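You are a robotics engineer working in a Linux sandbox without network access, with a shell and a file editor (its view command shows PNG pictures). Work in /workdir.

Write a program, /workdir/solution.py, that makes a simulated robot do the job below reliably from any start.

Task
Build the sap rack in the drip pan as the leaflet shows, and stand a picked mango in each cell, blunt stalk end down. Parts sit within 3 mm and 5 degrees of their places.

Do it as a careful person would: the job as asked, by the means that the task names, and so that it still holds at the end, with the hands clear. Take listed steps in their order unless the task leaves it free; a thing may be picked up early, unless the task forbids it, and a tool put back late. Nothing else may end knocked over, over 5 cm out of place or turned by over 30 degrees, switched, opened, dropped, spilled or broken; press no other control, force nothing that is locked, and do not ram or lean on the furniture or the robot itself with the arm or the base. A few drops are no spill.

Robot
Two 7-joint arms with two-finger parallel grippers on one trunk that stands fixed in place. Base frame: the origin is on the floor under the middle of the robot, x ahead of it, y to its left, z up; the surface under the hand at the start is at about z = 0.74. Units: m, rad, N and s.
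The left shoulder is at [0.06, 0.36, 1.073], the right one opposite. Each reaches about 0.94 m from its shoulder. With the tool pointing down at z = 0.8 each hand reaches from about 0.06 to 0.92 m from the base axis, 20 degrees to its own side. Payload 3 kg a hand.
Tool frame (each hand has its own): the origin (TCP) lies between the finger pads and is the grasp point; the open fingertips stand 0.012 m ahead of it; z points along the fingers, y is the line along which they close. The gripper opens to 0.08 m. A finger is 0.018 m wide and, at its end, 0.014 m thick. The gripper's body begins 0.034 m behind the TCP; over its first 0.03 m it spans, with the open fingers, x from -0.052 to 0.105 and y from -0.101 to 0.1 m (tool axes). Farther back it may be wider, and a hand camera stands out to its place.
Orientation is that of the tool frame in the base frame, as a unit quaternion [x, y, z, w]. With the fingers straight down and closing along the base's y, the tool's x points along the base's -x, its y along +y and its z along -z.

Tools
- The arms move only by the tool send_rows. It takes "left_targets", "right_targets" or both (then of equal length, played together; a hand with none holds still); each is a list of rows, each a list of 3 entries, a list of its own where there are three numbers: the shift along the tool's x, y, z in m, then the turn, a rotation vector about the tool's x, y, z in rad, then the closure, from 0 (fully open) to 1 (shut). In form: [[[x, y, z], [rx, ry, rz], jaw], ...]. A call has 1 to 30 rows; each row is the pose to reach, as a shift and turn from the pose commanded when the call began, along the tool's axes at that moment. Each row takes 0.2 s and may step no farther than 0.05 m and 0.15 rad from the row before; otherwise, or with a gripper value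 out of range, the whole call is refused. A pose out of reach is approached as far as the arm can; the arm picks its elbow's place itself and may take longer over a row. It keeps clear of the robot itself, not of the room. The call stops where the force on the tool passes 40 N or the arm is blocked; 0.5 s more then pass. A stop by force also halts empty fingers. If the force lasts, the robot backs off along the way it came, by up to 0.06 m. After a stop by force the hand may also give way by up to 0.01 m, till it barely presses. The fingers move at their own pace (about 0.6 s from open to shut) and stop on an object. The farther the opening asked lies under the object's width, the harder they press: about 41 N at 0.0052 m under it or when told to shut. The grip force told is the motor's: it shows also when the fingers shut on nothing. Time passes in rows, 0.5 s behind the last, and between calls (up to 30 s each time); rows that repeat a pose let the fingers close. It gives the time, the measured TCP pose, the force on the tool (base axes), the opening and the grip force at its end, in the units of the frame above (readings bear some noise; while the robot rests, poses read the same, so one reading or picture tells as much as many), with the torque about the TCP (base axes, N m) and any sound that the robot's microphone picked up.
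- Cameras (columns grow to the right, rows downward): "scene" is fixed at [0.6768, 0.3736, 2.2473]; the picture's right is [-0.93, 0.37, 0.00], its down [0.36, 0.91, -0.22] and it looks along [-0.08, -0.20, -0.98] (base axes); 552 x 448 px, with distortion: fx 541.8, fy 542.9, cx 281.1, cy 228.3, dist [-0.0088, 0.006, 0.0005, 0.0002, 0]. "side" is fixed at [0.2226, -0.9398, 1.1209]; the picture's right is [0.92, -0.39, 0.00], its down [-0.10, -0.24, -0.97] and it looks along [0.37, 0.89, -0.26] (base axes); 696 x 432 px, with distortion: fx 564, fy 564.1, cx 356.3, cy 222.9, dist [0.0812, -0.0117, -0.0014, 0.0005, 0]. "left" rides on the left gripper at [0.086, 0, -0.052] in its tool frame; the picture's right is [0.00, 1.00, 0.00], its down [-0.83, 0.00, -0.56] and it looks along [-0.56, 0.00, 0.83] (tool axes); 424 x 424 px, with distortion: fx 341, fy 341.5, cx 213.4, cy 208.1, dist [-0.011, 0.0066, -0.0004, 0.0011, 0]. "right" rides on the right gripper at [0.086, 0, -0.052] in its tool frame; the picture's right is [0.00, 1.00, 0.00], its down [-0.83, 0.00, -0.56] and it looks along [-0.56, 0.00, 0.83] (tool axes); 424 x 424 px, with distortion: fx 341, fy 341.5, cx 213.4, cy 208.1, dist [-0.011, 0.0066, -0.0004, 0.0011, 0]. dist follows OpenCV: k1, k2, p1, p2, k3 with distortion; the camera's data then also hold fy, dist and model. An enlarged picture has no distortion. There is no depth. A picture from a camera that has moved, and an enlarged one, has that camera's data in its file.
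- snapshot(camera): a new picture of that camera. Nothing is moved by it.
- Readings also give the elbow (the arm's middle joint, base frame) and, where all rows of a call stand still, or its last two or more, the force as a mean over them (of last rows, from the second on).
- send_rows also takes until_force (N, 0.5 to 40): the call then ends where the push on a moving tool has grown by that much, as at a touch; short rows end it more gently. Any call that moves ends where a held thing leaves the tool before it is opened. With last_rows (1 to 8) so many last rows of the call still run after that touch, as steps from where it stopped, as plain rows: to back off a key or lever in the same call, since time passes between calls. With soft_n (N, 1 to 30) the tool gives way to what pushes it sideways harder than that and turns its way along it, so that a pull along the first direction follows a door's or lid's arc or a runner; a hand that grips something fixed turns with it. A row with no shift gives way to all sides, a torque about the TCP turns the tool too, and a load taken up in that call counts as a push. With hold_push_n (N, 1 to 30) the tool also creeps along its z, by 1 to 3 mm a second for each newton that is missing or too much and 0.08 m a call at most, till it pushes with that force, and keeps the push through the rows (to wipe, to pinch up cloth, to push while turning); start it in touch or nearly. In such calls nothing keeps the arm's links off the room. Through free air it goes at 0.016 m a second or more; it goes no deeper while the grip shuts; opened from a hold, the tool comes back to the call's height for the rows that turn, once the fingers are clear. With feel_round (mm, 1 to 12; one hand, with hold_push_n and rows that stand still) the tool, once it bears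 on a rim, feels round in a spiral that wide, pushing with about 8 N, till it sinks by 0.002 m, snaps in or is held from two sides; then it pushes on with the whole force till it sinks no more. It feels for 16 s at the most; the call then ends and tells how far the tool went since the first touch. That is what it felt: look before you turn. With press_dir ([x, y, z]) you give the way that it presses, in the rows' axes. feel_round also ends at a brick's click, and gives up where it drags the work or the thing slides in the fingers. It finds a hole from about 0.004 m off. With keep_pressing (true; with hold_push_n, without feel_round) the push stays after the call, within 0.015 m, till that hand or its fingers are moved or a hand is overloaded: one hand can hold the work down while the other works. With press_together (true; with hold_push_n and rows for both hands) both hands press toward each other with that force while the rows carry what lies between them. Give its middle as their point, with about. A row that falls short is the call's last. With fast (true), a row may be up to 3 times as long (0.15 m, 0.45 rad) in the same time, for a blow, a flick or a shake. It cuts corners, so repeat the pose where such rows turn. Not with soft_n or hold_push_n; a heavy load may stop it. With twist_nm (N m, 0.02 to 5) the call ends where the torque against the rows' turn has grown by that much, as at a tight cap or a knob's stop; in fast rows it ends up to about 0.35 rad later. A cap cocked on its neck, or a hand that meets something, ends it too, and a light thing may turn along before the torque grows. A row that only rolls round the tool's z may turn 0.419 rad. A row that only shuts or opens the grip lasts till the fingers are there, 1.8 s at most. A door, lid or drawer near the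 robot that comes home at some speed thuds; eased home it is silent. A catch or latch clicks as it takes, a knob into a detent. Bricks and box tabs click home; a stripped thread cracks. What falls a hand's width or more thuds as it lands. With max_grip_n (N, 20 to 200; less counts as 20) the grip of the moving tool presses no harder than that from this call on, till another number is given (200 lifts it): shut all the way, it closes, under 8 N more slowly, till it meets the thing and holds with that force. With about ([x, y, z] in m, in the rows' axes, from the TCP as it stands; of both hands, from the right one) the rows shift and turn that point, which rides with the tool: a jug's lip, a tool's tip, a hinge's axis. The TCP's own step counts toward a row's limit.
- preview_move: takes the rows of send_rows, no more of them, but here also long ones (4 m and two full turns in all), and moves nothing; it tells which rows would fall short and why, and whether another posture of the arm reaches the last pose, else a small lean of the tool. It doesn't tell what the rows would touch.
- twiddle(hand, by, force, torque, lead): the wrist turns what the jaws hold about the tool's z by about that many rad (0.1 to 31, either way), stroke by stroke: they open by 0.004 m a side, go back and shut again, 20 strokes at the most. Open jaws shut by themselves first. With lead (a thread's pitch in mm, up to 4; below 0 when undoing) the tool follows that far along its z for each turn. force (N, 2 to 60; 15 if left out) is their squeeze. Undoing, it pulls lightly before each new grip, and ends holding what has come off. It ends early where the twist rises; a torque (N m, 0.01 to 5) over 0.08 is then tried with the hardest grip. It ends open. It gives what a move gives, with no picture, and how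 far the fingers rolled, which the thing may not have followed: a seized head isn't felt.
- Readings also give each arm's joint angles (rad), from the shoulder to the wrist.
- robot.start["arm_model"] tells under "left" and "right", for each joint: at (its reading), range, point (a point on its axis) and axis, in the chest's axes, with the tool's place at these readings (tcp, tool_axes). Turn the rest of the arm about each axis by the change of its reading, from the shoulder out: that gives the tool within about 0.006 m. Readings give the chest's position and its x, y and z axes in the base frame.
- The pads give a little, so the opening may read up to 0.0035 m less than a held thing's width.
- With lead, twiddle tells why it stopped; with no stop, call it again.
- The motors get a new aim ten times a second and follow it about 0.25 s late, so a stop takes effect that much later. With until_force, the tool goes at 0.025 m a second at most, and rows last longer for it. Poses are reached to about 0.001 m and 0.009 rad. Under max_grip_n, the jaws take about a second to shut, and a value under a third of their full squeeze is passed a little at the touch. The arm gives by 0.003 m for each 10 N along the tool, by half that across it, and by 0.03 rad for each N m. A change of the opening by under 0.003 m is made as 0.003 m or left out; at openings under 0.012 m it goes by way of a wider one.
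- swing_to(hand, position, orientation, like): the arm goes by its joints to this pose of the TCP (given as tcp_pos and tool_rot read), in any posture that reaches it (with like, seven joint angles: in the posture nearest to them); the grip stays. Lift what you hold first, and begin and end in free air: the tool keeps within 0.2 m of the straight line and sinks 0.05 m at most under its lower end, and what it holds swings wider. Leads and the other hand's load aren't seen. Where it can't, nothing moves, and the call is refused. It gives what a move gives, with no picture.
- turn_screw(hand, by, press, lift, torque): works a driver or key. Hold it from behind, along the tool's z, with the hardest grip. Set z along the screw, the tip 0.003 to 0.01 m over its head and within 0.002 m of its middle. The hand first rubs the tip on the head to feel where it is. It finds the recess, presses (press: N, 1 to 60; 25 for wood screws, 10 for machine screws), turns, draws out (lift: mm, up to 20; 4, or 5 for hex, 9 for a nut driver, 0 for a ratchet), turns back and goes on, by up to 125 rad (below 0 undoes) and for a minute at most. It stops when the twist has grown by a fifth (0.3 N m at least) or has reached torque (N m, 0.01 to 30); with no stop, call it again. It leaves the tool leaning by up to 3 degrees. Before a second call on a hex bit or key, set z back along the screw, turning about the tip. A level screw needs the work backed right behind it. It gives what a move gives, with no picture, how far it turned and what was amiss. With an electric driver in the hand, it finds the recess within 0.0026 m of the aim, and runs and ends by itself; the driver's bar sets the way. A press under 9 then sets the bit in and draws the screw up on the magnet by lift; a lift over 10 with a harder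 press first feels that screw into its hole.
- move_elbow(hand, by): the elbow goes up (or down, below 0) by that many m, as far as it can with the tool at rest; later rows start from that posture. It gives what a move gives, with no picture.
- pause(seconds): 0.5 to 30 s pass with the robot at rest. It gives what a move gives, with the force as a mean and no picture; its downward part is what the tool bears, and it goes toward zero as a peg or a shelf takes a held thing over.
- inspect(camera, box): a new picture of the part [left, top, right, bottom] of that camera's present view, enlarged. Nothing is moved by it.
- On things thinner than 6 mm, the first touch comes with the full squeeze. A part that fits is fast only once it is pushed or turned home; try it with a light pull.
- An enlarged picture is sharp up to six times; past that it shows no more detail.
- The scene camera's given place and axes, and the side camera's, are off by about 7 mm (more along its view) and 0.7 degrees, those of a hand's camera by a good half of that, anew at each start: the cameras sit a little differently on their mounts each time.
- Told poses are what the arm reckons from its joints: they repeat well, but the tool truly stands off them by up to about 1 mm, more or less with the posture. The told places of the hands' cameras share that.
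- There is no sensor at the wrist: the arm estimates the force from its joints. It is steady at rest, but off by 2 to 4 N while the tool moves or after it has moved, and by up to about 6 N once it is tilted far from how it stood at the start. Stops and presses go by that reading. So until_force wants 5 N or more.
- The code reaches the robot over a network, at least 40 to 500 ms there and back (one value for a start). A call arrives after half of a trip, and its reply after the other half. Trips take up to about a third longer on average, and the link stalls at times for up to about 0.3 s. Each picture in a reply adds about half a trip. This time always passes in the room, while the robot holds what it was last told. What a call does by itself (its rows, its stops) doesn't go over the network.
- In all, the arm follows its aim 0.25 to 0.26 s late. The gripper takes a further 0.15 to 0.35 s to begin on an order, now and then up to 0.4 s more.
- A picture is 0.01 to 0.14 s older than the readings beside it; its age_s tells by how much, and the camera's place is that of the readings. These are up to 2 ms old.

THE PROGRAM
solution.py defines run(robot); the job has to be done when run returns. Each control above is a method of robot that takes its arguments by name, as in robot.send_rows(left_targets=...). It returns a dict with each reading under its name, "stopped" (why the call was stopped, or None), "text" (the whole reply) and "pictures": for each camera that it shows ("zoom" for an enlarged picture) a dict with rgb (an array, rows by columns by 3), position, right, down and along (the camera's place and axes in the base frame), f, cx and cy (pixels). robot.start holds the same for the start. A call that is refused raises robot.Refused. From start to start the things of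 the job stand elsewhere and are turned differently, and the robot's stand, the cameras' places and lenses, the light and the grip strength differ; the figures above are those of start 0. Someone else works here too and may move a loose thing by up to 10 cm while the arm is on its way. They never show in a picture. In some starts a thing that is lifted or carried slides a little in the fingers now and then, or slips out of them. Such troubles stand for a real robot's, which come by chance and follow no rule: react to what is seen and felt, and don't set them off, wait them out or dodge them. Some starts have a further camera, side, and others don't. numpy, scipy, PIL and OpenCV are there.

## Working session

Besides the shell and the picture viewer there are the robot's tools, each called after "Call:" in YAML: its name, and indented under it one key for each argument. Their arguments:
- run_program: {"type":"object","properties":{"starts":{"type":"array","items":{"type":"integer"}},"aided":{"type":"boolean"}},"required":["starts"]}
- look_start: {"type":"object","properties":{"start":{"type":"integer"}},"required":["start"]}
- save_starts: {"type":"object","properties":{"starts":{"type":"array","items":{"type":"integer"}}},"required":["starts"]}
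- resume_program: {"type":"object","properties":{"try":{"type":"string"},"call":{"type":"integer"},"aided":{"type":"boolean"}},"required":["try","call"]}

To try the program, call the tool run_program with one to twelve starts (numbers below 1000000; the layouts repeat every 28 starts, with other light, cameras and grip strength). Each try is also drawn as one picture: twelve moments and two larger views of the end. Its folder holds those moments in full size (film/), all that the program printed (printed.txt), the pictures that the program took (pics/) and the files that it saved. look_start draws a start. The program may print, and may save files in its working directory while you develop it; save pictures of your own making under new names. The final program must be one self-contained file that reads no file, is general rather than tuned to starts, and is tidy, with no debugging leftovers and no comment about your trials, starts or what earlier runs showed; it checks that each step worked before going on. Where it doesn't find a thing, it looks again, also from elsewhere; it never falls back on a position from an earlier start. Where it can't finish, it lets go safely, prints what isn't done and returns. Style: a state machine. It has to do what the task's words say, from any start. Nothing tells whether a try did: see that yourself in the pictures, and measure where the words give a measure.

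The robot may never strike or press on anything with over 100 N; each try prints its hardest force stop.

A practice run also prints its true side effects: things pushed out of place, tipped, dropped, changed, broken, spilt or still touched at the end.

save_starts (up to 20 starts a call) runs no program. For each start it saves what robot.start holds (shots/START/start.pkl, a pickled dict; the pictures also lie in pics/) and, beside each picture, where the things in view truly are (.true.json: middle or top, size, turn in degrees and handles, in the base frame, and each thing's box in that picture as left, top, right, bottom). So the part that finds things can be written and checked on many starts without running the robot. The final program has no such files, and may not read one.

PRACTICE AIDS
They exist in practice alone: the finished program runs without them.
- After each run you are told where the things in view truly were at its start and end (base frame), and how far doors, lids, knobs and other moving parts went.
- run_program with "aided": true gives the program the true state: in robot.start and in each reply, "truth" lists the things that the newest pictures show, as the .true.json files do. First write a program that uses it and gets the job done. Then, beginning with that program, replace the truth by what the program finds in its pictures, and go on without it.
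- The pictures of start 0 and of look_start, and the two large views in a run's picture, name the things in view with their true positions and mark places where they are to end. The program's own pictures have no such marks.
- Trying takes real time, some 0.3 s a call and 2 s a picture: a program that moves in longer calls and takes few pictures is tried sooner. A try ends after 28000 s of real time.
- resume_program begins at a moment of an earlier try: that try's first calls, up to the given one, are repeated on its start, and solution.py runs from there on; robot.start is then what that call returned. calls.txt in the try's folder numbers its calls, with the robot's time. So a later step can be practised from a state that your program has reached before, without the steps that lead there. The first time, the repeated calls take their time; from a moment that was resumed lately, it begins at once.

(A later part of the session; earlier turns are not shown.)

```bash
cd /workdir && cat src/f_job.py
```

```text
# ---------------------------------------------------------------- the job

CERTAIN, SURE, UNSURE, FAINT = 0.55, 0.45, 0.3, 0.15    # shares of a thing's outline that a fit has confirmed
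IN_STORE = leeway(2, 0.5, 0.3, 1.5, 0.3, 0.5)
IN_RACK = leeway(2, 2, 3, 2, 2, 2)
IN_PLACE = leeway(0.7, 0.7, 0.7, 0.5, 0.5, 0.5)
IN_SLOTS = leeway(0.01, 0.3, 3, 0.01, 2, 0.1)
LYING = leeway(10, 10, 0.5, 0.2, 0.5, 8)
ANYHOW = leeway(5, 5, 5, 10, 10, 10)
UNMOVED = leeway(1.5, 1.5, 0.4, 0.1, 0.1, 0.4)
IN_HAND = {MANGO: leeway(3, 1, 3, 3, 5, 3), ROD: leeway(2, 0.15, 1, 0.01, 2, 0.2)}
BY_ITS_EDGES = leeway(2, 2, 2, 3, 2, 5)
FLAT_IN_HAND = leeway(2, 0.15, 2, 0.3, 2, 0.2)


def seat_of(body):
    """The number of the seat that a thing in the pan's frame sits well in, or None."""
    for seat, frame in enumerate(body.kind.seats):
        middle = body.kind.corners.mean(axis=0)
        off = apply(body.frame, middle) - apply(frame, middle)
        along, across = (body.frame[:3, :2] * frame[:3, :2]).sum(axis=0)
        if body.kind is MANGO:
            sits = abs(off[:2]).max() < 18 * MM and abs(off[2]) < 12 * MM and along > np.cos(28 * DEG)
        elif body.kind is ROD:
            sits = np.linalg.norm(off) < 4.5 * MM and abs(along) > np.cos(1.4 * DEG)
        else:
            sits = np.linalg.norm(off) < 3 * MM and min(abs(along), abs(across)) > np.cos(4.5 * DEG)
        if sits:
            return seat
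    return None


class State(Enum):
    SURVEY = auto()
    CALIBRATE = auto()
    TAKE_STOCK = auto()
    CHOOSE = auto()
    APPROACH = auto()
    GRASP = auto()
    DRAG = auto()
    HAND_OVER = auto()
    CARRY = auto()
    INSERT = auto()
    LAY_DOWN = auto()
    RELEASE = auto()
    CHECK = auto()
    INSPECT = auto()
    RECOVER = auto()
    FINISH = auto()
    DONE = auto()


class Job:
    """The state machine. Each state is the method of its name and gives the next state."""
    MOST_SETBACKS, MOST_PLANS = 16, 70

    def __init__(self, robot):
        self.arms = Link(robot).arms
        self.room = Room(self.arms)
        self.plan = self.backdrop = None
        self.views = []
        self.doubtful = []      # loose things that the rack may wall in
        self.amiss = []         # parts that sit badly under others
        self.calibrated = self.watching = False
        self.setbacks = self.plans = self.failed_inserts = 0

    def run(self):
        state = State.SURVEY
        while state is not State.DONE:
            try:
                state = getattr(self, state.name.lower())()
            except Setback as setback:
                print(f"{state.name.lower()}: {setback}")
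                self.setbacks += 1
                state = State.RECOVER if self.setbacks <= self.MOST_SETBACKS else State.FINISH

    @property
    def pan(self):
        return self.room.pan

    @property
    def free_arms(self):
        return [arm for arm in self.arms if not arm.riders]

    def take_turn(self, arm):
        """Get the other arm out of this one's way. If this one hems it in, this one makes room first."""
        try:
            self.room.park(arm.other)
        except NoWay:
            self.room.park(arm)
            self.room.park(arm.other)

    # ------------------------------------------------------------ finding things

    def survey(self):
        """Look the table over from above, from other places after each setback, and find what stands on it."""
        self.views = []
        wander = 0.04 * np.sin(self.setbacks * np.array([2.0, 1.3, 0]))
        spots = [(0.45, 0.36), (0.72, 0.36), (0.72, 0.1), (0.45, 0.1)]
        if len(self.free_arms) == 1:
            spots += [(0.45, -0.16), (0.72, -0.16)]
        for arm in self.free_arms[::-1]:
            self.take_turn(arm)
            arm.set_opening(arm.WIDE if self.calibrated else arm.HALF_OPEN)
            tools = [arm.aim(turn(y=12 * DEG) @ POINT_DOWN, wander + (x, arm.side * y, TABLE), 0.56) for x, y in spots]
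            views = [arm.look() for tool in tools if self.room.visit(arm, [tool])]
            if not views:
                raise Setback(f"the {arm.name} camera can't be brought over the table")
            if not self.calibrated:
                arm.cast = colour_cast([view.picture for view in views])
                for view in views:
                    view.classify()
                find_mount(views)
            self.views += views
        if self.calibrated:
            return State.TAKE_STOCK
        self.room.bodies, table = [], TableMap(self.views)
        for kind in FIXTURES:
            self.find_fixture(kind, table)
        return State.CALIBRATE

    def best_views(self, body, count=2):
        def off_centre(view):
            return np.linalg.norm(view.project(body.corners)[0] - view.centre + (0, 40), axis=1).max()

        return sorted(self.views, key=off_centre)[:count]

    def lock_on(self, body, views):
        """Fit a thing that is roughly placed on the table. Its parallel edges can be mistaken for each other."""
        search(body, nearby(body, 15 * MM, 6 * DEG, 3 * MM), views, self.room.bodies)
        starts = [body.frame @ shift(x * MM) for x in ((0, -6, 6) if body.kind is PAN else (0,))]
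        return best_fit(body, ON_TABLE, starts, views, self.room.bodies)

    def find_fixture(self, kind, table):
        """Find the pan, the leaflet or a store with its parts, anywhere on the table."""
        body = Body(kind, np.eye(4))
        body.riders = [Body(part, frame, body) for part, frame in STORES.get(kind, ())]
        yaws = np.arange(*{PAN: (0, 180), LEAFLET: (-120, -60)}.get(kind, (0, 360)), 3) * DEG
        results = []
        for x, y, yaw in table.find(*FOOTPRINTS[kind], 3, yaws, apart=0.02):
            body.frame = level(x, y, TABLE, yaw)
            results.append((self.lock_on(body, self.best_views(body)), body.frame))
        share, body.frame = max(results, key=lambda result: result[0], default=(0, body.frame))
        if share < UNSURE:
            raise Setback(f"the {kind.name} was not found")
        self.room.bodies += [body] + body.riders

    def calibrate(self):
        """Find how each camera sits on its hand, from all round the parts that wait near it."""
        stores = self.room.all(STAND) + self.room.all(REST)
        for arm in self.arms:
            self.take_turn(arm)
            store = max(stores, key=lambda body: arm.side * body.pose[1, 3])
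            views = []
            for roll in (-70, 0, 70):
                tools = [arm.aim(turn(z=(roll + extra) * DEG) @ turn(y=12 * DEG) @ POINT_DOWN,
                                 store.pose[:3, 3] + 0.04 * UP, 0.3) for extra in (0, -0.4 * roll)]
                if any(self.room.visit(arm, [tool]) for tool in tools):
                    views.append(arm.look())
            if not views:
                raise Setback(f"the {arm.name} camera can't be brought over the {store.kind.name}")
            for reaches in (COARSE, ROUGH, ROUGH, ROUGH):
                search(store, nearby(store, 8 * MM, 2 * DEG, 2 * MM), views, self.room.bodies)
                if fit({store: ON_TABLE}, views, self.room.bodies, reaches, calibrate=True)[store] > 0.7:
                    break
            views += [view for view in self.views if view.arm is arm]
            shares = fit({store: ON_TABLE, self.pan: ON_TABLE}, views, self.room.bodies, calibrate=True)
            if shares[store] < SURE:
                raise Setback(f"the {arm.name} camera could not be calibrated")
        self.calibrated = True
        return State.TAKE_STOCK

    def take_stock(self):
        """Find everything in the survey's views: where it was before or, failing that, where it can have got to."""
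        room, table = self.room, TableMap(self.views)
        for kind in FIXTURES:
            self.follow_fixture(*room.all(kind))
        rack_views = self.close_views(self.pan)
        self.examine_rack(rack_views)
        for body in [body for kind in LEAFLET_ORDER for body in room.loose(kind)]:
            if body.base is None or (body.base not in self.arms + [self.pan]
                                     and self.find_in_slot(body, self.best_views(body)) < SURE):
                room.forget(body)
        self.find_in_rack(rack_views)
        self.find_mangoes(table, (0,))
        for kind in filter(room.missing, PARTS):
            self.find_parts(kind, rack_views + self.close_views(room.store_of(kind)))
        self.find_mangoes(table, (0.09, 0.06, 0.03))
        self.doubtful = [body for kind in LEAFLET_ORDER for body in room.loose(kind)]
        return State.CHOOSE

    def follow_fixture(self, body):
        """Find a thing again that may have been pushed aside. An empty store can't be told from the table."""
        if not body.pieces():
            return
        before = body.frame
        results = [(self.lock_on(body, self.best_views(body)), body.frame)]
        if results[0][0] < SURE:
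            body.frame = before
            search(body, nearby(body, 0.13, 45 * DEG, 8 * MM), self.best_views(body), self.room.bodies)
            results.append((self.lock_on(body, self.best_views(body)), body.frame))
        share, body.frame = max(results, key=lambda result: result[0])
        if share < UNSURE:
            body.frame = before
            if body.kind not in STORES:
                raise Setback(f"the {body.kind.name} was not found")

    def find_in_slot(self, body, views):
        """Measure a part in its slot of a store, and give the share."""
        places = slid(body, body.pose, 45 * MM, 0, 0) if body.kind is ROD else rocked(body)
        return trace(body, IN_STORE, places, views, self.room.bodies)

    def find_parts(self, kind, close_views):
        """Find missing parts in the slots of their store or, with more proof, wherever they have fallen."""
        room, leaflet = self.room, self.room.all(LEAFLET)[0]
        while room.missing(kind):
            found = []
            for frame in room.empty_slots(kind):
                body = Body(kind, frame, room.store_of(kind))
                share = self.find_in_slot(body, self.best_views(body) + close_views)
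                if share > SURE:
                    found.append((share + 0.1, body))
            views = self.views + close_views
            for frame in (RodHunt(views, room.bodies) if kind is ROD else Hunt(kind, views, room.bodies)).best():
                body = Body(kind, frame)
                starts = [frame @ shift(z=z * MM) for z in ((0,) if kind is ROD else (0, -4, 4))]
                share = best_fit(body, ANYHOW, starts, self.best_views(body) + close_views, room.bodies)
                body.frame = shift(z=max(TABLE - body.corners[:, 2].min(), 0)) @ body.frame
                if (share > (UNSURE if kind is ROD else CERTAIN)
                        and distances(body.middle[None], 0, leaflet.slabs, floor=0) > 0.01):
                    found.append((share, body))
            if not found:
                return
            room.add(max(found, key=lambda result: result[0])[1])

    def find_in_rack(self, views):
        """Find what has fallen into a seat of the step at hand."""
        room = self.room
        for kind in room.steps_left()[:1]:
            for seat in room.free_seats(kind):
                body = Body(kind, kind.seats[seat], self.pan)
                needed = SURE if kind is MANGO else CERTAIN
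                if room.missing(kind) and self.review(body, views) > needed and room.is_new(body):
                    room.add(body)

    def find_in_cell(self, mango, views):
        """Measure a mango in the rack; if that leaves doubt, try it every way round in its cell. Gives the share."""
        scene = self.room.bodies
        share = fit({mango: ANYHOW}, views, scene)[mango]
        if share < 0.8:
            starts, seat = [mango.frame], min(MANGO.seats, key=lambda frame: gap(frame, mango.frame)[0])
            for angle in range(0, 360, 45):
                mango.frame = shift(z=-4 * MM) @ spun(seat, angle * DEG)
                search(mango, leaning(mango), views, scene)
                starts.append(mango.frame)
            share = best_fit(mango, ANYHOW, starts, views, scene)
        return share

    def find_mangoes(self, table, rises):
        """Find the mangoes that lie on the table or, having fallen on something, so far above it."""
        footprint, height = FOOTPRINTS[MANGO]
        for rise in rises:
            for x, y, yaw in table.find(footprint, height + rise, 12, np.arange(0, 180, 10) * DEG):
                body = Body(MANGO, shift(z=rise) @ lying_mango(x, y, yaw, False))
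                if (self.room.missing(MANGO) and self.room.clearance(body) > 10 * MM
                        and self.identify(body, self.best_views(body), tilted=rise > 0) > SURE
                        and self.room.clearance(body) > 18 * MM):
                    self.room.add(body)

    def identify(self, mango, views, tilted=False):
        """Find which way round a mango lies, near where it is thought to be. Gives the share."""
        scene, start, starts = self.room.bodies, mango.frame, []
        for end, flipped in product((0, np.pi), (False, True)):
            mango.frame = lying_mango(*start[:2, 3], heading(start) + end, flipped)
            frames, shifts, blur = nearby(mango, 24 * MM, 45 * DEG, 4 * MM)
            if tilted:
                frames = [pose(frame[:3, :3], start[:3, 3]) @ turn(y=pitch)
                          for frame in frames[::3] for pitch in span(75 * DEG, 15 * DEG)]
                shifts = grid(*[span(18 * MM, 6 * MM)] * 3)
            search(mango, (frames, shifts, blur), views, scene)
            starts.append(mango.frame)
        return best_fit(mango, ANYHOW if tilted else LYING, starts, views, scene)

    def close_views(self, body):
        """Views of the pan or a store from over each of its two sides, by the hand that is free and nearest."""
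        arm = max(self.free_arms, key=lambda arm: arm.side * body.pose[1, 3])
        self.take_turn(arm)
        arm.set_opening(arm.WIDE)
        return [arm.look() for side in (-1, 1) if self.room.overlook(arm, body, side)]

    def examine_rack(self, views):
        """Measure the pan and what is in it, but for the rods that were seen to go in: they hardly show."""
        room, self.amiss = self.room, []
        if not views or self.lock_on(self.pan, views) < SURE:
            raise Setback("the drip pan is not seen where it was")
        for body in [body for body in self.pan.riders if body.kind is not ROD or body.seat is None]:
            seat, frame = body.seat, body.frame
            gone = self.review(body, views) < (CERTAIN if seat is None else FAINT)
            if seat is not None and room.locked(body.kind):
                if gone or body.seat is None:
                    self.amiss.append(body)
                body.seat, body.frame = seat, frame
            elif gone:
                room.forget(body)

    def review(self, body, views):
        """Measure a thing in the rack, and give the share. Only a clear sight changes what is thought of it."""
< truncated lines 308-332 >
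...       before = body.frame
        if fit({body: freedom}, views, self.room.bodies)[body] < (UNSURE + SURE) / 2:
            body.frame = before
            raise Setback(f"the {body.kind.name} is not where it was")
        for view in views:
            view.told = view.tool

    # ------------------------------------------------------------ planning

    def choose(self):
        """Plan the next step of the leaflet; but first deal with what is held, has fallen or would be walled in."""
        room, self.plan = self.room, None
        self.plans += 1
        kinds = room.steps_left()
        if not kinds:
            return State.INSPECT
        if self.plans > self.MOST_PLANS:
            return State.FINISH
        for body in [body for arm in self.arms for body in arm.riders]:
            if body.kind is kinds[0] and self.failed_inserts < 2:
                self.plan = room.next_move(body.kind)
            self.plan = (self.plan or room.detour(body, room.free_seats(body.kind))
                         or room.plan(body, room.spare_places(body)))
            if not self.plan and body.kind not in FLAT_PARTS:
                raise Setback(f"there is no way to put the {body.kind.name} down")
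            return State.CARRY if self.plan else State.HAND_OVER
        fallen = sorted((body for kind in PARTS for body in room.all(kind) if body.base is None),
                        key=lambda body: -body.middle[2])
        self.plan = next(filter(None, map(room.rescue, fallen)), None)
        if self.plan:
            return State.APPROACH
        if not room.loose(kinds[0]):
            raise Setback(f"one {kinds[0].name} is missing")
        self.doubtful = [body for body in self.doubtful if body.kind in kinds[1:]
                         and room.cost_to_seat(body, room.free_seats(body.kind)) > 2 * AWKWARD]
        detours = (room.detour(body, room.free_seats(body.kind)) for body in self.doubtful)
        self.plan = next(filter(None, detours), None) or room.next_move(kinds[0])
        if not self.plan:
            raise Setback(f"there is no way to bring the next {kinds[0].name} to the rack")
        return State.APPROACH

    # ------------------------------------------------------------ taking a thing

    def approach(self):
        """Come down over the thing, measuring it on the way. If it lies otherwise than planned, plan anew."""
        arm, body, grip = self.plan.arm, self.plan.body, self.plan.grip
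        planned = body.pose
        self.take_turn(arm)
        arm.set_opening(grip.width + grip.play)
        self.room.travel(arm, self.plan.over_thing)
        for height in (HOVER, 0.05):
            arm.glide(grip.on(body, height))
            self.measure_target(body, [arm.look((body.base or body).corners)])
            distance, angle = gap(planned, body.pose)
            if distance > 10 * MM or angle > 10 * DEG or not arm.reaches(grip.on(body)):
                arm.glide(shift(z=HOVER - height) @ arm.pose)
                return State.CHOOSE
        return State.GRASP if grip.width else State.DRAG

    def measure_target(self, body, views):
        """Measure the thing that is about to be taken, with as much leeway as its place gives it."""
        scene = self.room.bodies
        if body.base:
            self.confirm(body.base, ON_TABLE, views)
        if body.kind is ROD:
            if body.base is not self.pan:   # in the rack, it shows no more from above than the slots tell
                fit({body: IN_STORE}, views, scene, FINE)
        elif body.base and body.base is not self.pan:
            if self.find_in_slot(body, views) < CERTAIN:
                raise Setback(f"the {body.kind.name} is not in its slot")
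        elif body.kind in FLAT_PARTS:
            self.confirm(body, IN_RACK if body.base else ANYHOW, views)
        elif body.base or body.pose[2, 3] > TABLE + 0.03:
            self.confirm(body, ANYHOW, views)
        else:
            if body.kind is MANGO and fit({body: LYING}, views, scene)[body] < 0.7:
                self.identify(body, views)
            self.confirm(body, LYING, views)

    def grasp(self):
        """Close the fingers on the thing and lift it straight out."""
        arm, body, grip = self.plan.arm, self.plan.body, self.plan.grip
        tool, lifted, near, high = (grip.on(body, height) for height in (0, 0.025, 0.04, HOVER))
        arm.settle(near)
        arm.glide(tool, 5 * MM, until_force=TOUCH)
        arm.settle(tool)
        arm.take(body, grip)
        self.failed_inserts = 0
        arm.glide(lifted, 5 * MM, until_force=2 * TOUCH)
        arm.glide(high)
        return State.CARRY if self.plan.goal else State.HAND_OVER

    def drag(self):
        """Press the shut fingertips on a fallen part, draw it out into the open and look where it has got to."""
        arm, body, grip = self.plan.arm, self.plan.body, self.plan.grip
        arm.glide(grip.on(body, 0.02))
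        if not arm.line(grip.on(body, -0.01), 2.5 * MM, until_force=TOUCH):
            raise Setback(f"the fingertips did not meet the {body.kind.name}")
        arm.line(self.plan.goal.pose @ inverse(body.pose) @ arm.pose, 4 * MM, hold_push_n=TOUCH)
        arm.glide(shift(z=HOVER) @ arm.pose)
        return State.SURVEY

    def hand_over(self):
        """Pass a part that can't be put anywhere as it is held to the other hand, which takes it by its faces."""
        (body,) = [body for arm in self.arms for body in arm.riders]
        giver, taker, grip = body.base, body.base.other, self.room.second_grip(body)
        self.take_turn(giver)
        taker.set_opening(grip.width + 2 * grip.play)
        self.room.meet(body, grip)
        for back in (HOVER, 0.05):
            taker.glide(grip.on(body) @ shift(z=-back), 0.01)
            places = slid(body, giver.pose, 10 * MM, 5 * MM, 30 * DEG)
            if not giver.holds or trace(body, BY_ITS_EDGES, places, [taker.look()], self.room.bodies) < UNSURE:
                raise Setback(f"the {body.kind.name} is not seen in the {giver.name} hand")
        taker.settle(grip.on(body) @ shift(z=-0.03))
        taker.glide(grip.on(body), 5 * MM, until_force=TOUCH)
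        taker.take(body, grip)
        self.failed_inserts = 0
        self.withdraw(giver)
        return State.CHOOSE

    # ------------------------------------------------------------ placing it

    def tool_at_goal(self, height=0.0):
        return shift(z=height) @ self.plan.goal.pose @ inverse(self.plan.body.frame)

    def look_at_load(self):
        """Pictures of the thing in the hand and of its goal, from that hand and from the watching one."""
        arm, body, goal = self.plan.arm, self.plan.body, self.plan.goal
        views = [arm.look()]
        if self.watching:
            views.append(arm.other.look(np.r_[body.corners, apply(goal.pose, body.kind.corners)], 0.04))
        return views

    def telling(self, views):
        """A rod mirrors what is round it: its outline shows only in how it changes the watcher's picture."""
        if self.plan.body.kind is not ROD:
            return views
        return [view.changes(self.backdrop) for view in views if view.arm is not self.plan.arm]

    def keep_hold(self):
        """See that the load is still between the fingers."""
        arm, body = self.plan.arm, self.plan.body
        if not arm.holds:
            raise Setback(f"the {body.kind.name} has slipped out of the fingers")
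        if body.kind is MANGO:
            arm.tighten()

    def measure_load(self):
        """Find how the thing lies in the fingers, and where its goal is."""
        arm, body, goal = self.plan.arm, self.plan.body, self.plan.goal
        self.keep_hold()
        views = self.look_at_load()
        if goal.base.pieces() and (self.watching or body.kind is not MANGO):
            self.confirm(goal.base, UNMOVED, views)
        views = self.telling(views)
        load = Body(GRIPPED_MANGO if body.kind is MANGO else body.kind, body.frame, arm)
        scene = [other for other in self.room.bodies if other is not body]
        places = slid(load, arm.pose, 20 * MM, 15 * MM, (81 if body.kind is MANGO else 45) * DEG)
        if views and trace(load, IN_HAND.get(body.kind, FLAT_IN_HAND), places, views, scene) > UNSURE:
            body.frame = load.frame

    def carry(self):
        """Bring the thing over its goal. If it has shifted in the fingers, plan anew."""
        arm, body, goal = self.plan.arm, self.plan.body, self.plan.goal
        self.keep_hold()
        self.take_turn(arm)
        self.room.travel(arm, self.plan.over_goal)
        arm.glide(self.tool_at_goal(HOVER))
        if goal.base is None:
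            return State.LAY_DOWN
        self.watching = self.room.watch(arm, apply(goal.pose, body.kind.corners).mean(axis=0))
        if body.kind is ROD:
            self.backdrop = self.look_at_load()[-1]
            return State.INSERT
        self.measure_load()
        distance, angle = gap(inverse(body.frame), self.plan.grip.frame)
        return State.CHOOSE if distance > 5 * MM or angle > 5 * DEG else State.INSERT

    def insert(self):
        """Lower the thing into its place; where it lands on an edge, try again a little aside."""
        arm, body, goal = self.plan.arm, self.plan.body, self.plan.goal
        entry = body.kind.entry
        self.failed_inserts += 1
        for aside in (0, 1, -1, 2, -2):
            arm.glide(self.tool_at_goal(entry + 8 * MM))
            self.measure_load()
            place = goal.pose @ shift(aside * MM * (body.kind is not MANGO))
            arm.settle(shift(z=entry + 4 * MM) @ place @ inverse(body.frame))
            way = [place @ step for step in body.kind.way_in if goal.base is self.pan]
            if all(map(self.lower, way + [shift(z=-0.7 * MM) @ place])):
                return State.RELEASE
            arm.glide(shift(z=0.01) @ arm.pose, 5 * MM)
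        raise Setback(f"the {body.kind.name} does not go into its place")

    def lower(self, place):
        """Lead the load to this pose till it meets something. Gives whether it got down far enough."""
        arm, body = self.plan.arm, self.plan.body
        arm.line(place @ inverse(body.frame), 2.5 * MM, until_force=TOUCH)
        return body.pose[2, 3] - place[2, 3] < (7 if body.kind is MANGO else 2.7) * MM

    def lay_down(self):
        """Lower a mango onto the table. If it hangs tilted, the table turns it back between the fingers."""
        arm, tool = self.plan.arm, self.tool_at_goal()
        self.keep_hold()
        arm.line(shift(z=-2 * MM) @ tool, 5 * MM, until_force=TOUCH)
        if gap(arm.pose, tool)[0] > 16 * MM:
            raise Setback("the mango does not come to lie on the table")
        return State.RELEASE

    def release(self):
        """Open the fingers and draw them straight up."""
        arm, body, goal = self.plan.arm, self.plan.body, self.plan.goal
        body.rebase(goal.base)
        body.seat = goal.seat
        self.doubtful = [other for other in self.doubtful if other is not body]
        if goal.seat is None or body.kind is not MANGO:
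            body.pose = goal.resting
        arm.set_opening(arm.opening + 0.01)
        arm.glide(shift(z=0.04) @ arm.pose, 5 * MM, until_force=TOUCH)
        arm.glide(shift(z=HOVER - 0.04) @ arm.pose)
        return State.CHECK if goal.base is self.pan else State.CHOOSE

    def check(self):
        """See that the thing sits in its seat. If it sits badly, it counts as loose and is taken again."""
        arm, body = self.plan.arm, self.plan.body
        views = self.look_at_load()
        self.take_turn(arm)
        if self.room.overlook(arm, self.pan):
            views.insert(0, arm.look())
        self.confirm(self.pan, UNMOVED, views)
        views = self.telling(views)
        if views and self.review(body, views) < UNSURE:
            body.seat = None
            raise Setback(f"the {body.kind.name} is not seen in its place")
        return State.CHOOSE

    # ------------------------------------------------------------ trouble and the end

    def inspect(self):
        """See that all still sits as it should."""
        self.examine_rack(self.close_views(self.pan))
        if any(self.room.missing(kind) for kind in LEAFLET_ORDER):
            raise Setback("something has left the rack")
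        return State.CHOOSE if self.room.steps_left() else State.FINISH

    def recover(self):
        """Back away from the trouble, so as to look at everything anew."""
        if self.plan:
            self.plan.arm.grudges += [(posture, 2) for posture in (self.plan.over_thing, self.plan.over_goal)
                                      if posture is not None]
            self.plan = None
        for arm in self.arms:
            self.withdraw(arm)
        return State.SURVEY

    def withdraw(self, arm):
        """Forget a load that is gone, let go of anything else, and get clear of the other hand and the things."""
        if arm.riders and not arm.holds:
            self.room.forget(*arm.riders)
        if not arm.riders and arm.squeeze > 1.5:
            arm.set_opening(arm.opening + 0.01)
        if not arm.riders and gap(arm.pose, arm.other.pose)[0] < 1.2 * HOVER:
            arm.line(arm.pose @ shift(z=-HOVER), 0.01, until_force=2 * TOUCH)
        rise = TABLE + 0.24 - arm.pose[2, 3]
        if rise > 0.01:
            arm.line(shift(z=min(rise, HOVER)) @ arm.pose, 0.01, until_force=2 * TOUCH)

    def set_down(self, arm, body):
        """Let go of a load once it rests on something: in a spare place, or anywhere on the table."""
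        room = self.room
        self.take_turn(arm)
        plan = room.plan(body, room.spare_places(body))
        spare = [shift(z=HOVER) @ plan.goal.pose @ inverse(body.frame)] if plan else []
        anywhere = [pose(arm.pose[:3, :3], (x, y, TABLE + 2 * HOVER)) for x, y in room.free_spots(body)]
        any(room.visit(arm, tools) for tools in (spare, anywhere) if tools)
        drop = body.corners[:, 2].min() - TABLE + 0.02
        if not arm.line(shift(z=-drop) @ arm.pose, 5 * MM, until_force=TOUCH):
            raise Setback(f"there is nothing to set the {body.kind.name} down on")
        body.rebase(None)
        self.withdraw(arm)

    def finish(self):
        """Leave the hands empty and clear, and tell what is not done."""
        for arm in self.arms:
            with suppress(Setback):
                self.withdraw(arm)
                for body in list(arm.riders):
                    self.set_down(arm, body)
        for arm in self.arms:
            with suppress(Setback):
                self.room.park(arm)
        undone = [kind.name for kind in LEAFLET_ORDER for _ in self.room.free_seats(kind)]
        undone += [body.kind.name for body in self.amiss]
        if undone:
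            print(f"Not seen in place: {', '.join(undone)}.")
        else:
            print("The rack is built and the mangoes stand in it.")
        return State.DONE


def run(robot):
    Job(robot).run()
```

```bash
cd /workdir && python3 dev/rp.py 072_start243 | fold -w 220; ls runs/072_start243; tail -30 runs/072_start243/printed.txt | cut -c1-200
```

```text
072_start243 manNl(-20,0,up,az144) ~lay pla0r <[81] SABOTAGE end plate goal> <[87] lies [([586, -56, 792], 0), ([637, -336, 795], 0)]> !![87] the end plate has slipped out of the fingers!! pla1r rod1l rod0l <[219] SABOTA
GE bearer rod way> <[222] lies [([593, 83, 784], 11), ([737, 419, 761], 34)]> !![222] the bearer rod has slipped out of the fingers!! rod0l rai0l <[319] SABOTAGE side rail store> <[322] lies [([778, 412, 766], 0), ([821,
 404, 766], 0)]> !![322] the side rail has slipped out of the fingers!! rai0l rai1l div0r div1r <[500] SABOTAGE cell divider way> <[504] lies [([598, 13, 821], 0), ([789, -59, 758], 180), ([640, -252, 766], 0)]> !![504] 
the cell divider has slipped out of the fingers!! div1r !![579] there is no way to bring the next cell divider to the rack!! !![616] there is no way to bring the next cell divider to the rack!! !![653] there is no way to
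 bring the next cell divider to the rack!! !![688] there is no way to bring the next cell divider to the rack!! !![725] there is no way to bring the next cell divider to the rack!! !![762] there is no way to bring the ne
xt cell divider to the rack!! !![797] there is no way to bring the next cell divider to the rack!! !![834] there is no way to bring the next cell divider to the rack!! !![871] there is no way to bring the next cell divid
er to the rack!! !![906] one cell divider is missing!! !![943] there is no way to bring the next cell divider to the rack!! !![980] there is no way to bring the next cell divider to the rack!! !![1017] there is no way to
 bring the next cell divider to the rack!! T:t6 h62,t6 h62,t6 h62,t6 h62

calls.txt
dbg
debug.txt
film
film.png
fits.pkl
log.pkl
pics
printed.txt
solution.py
carry: the end plate has slipped out of the fingers
carry: the bearer rod has slipped out of the fingers
carry: the side rail has slipped out of the fingers
carry: the cell divider has slipped out of the fingers
choose: there is no way to bring the next cell divider to the rack
choose: there is no way to bring the next cell divider to the rack
choose: there is no way to bring the next cell divider to the rack
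choose: there is no way to bring the next cell divider to the rack
choose: there is no way to bring the next cell divider to the rack
choose: there is no way to bring the next cell divider to the rack
choose: there is no way to bring the next cell divider to the rack
choose: there is no way to bring the next cell divider to the rack
choose: there is no way to bring the next cell divider to the rack
choose: one cell divider is missing
choose: there is no way to bring the next cell divider to the rack
choose: there is no way to bring the next cell divider to the rack
choose: there is no way to bring the next cell divider to the rack
Not seen in place: cell divider, mango, mango, mango, mango.
```

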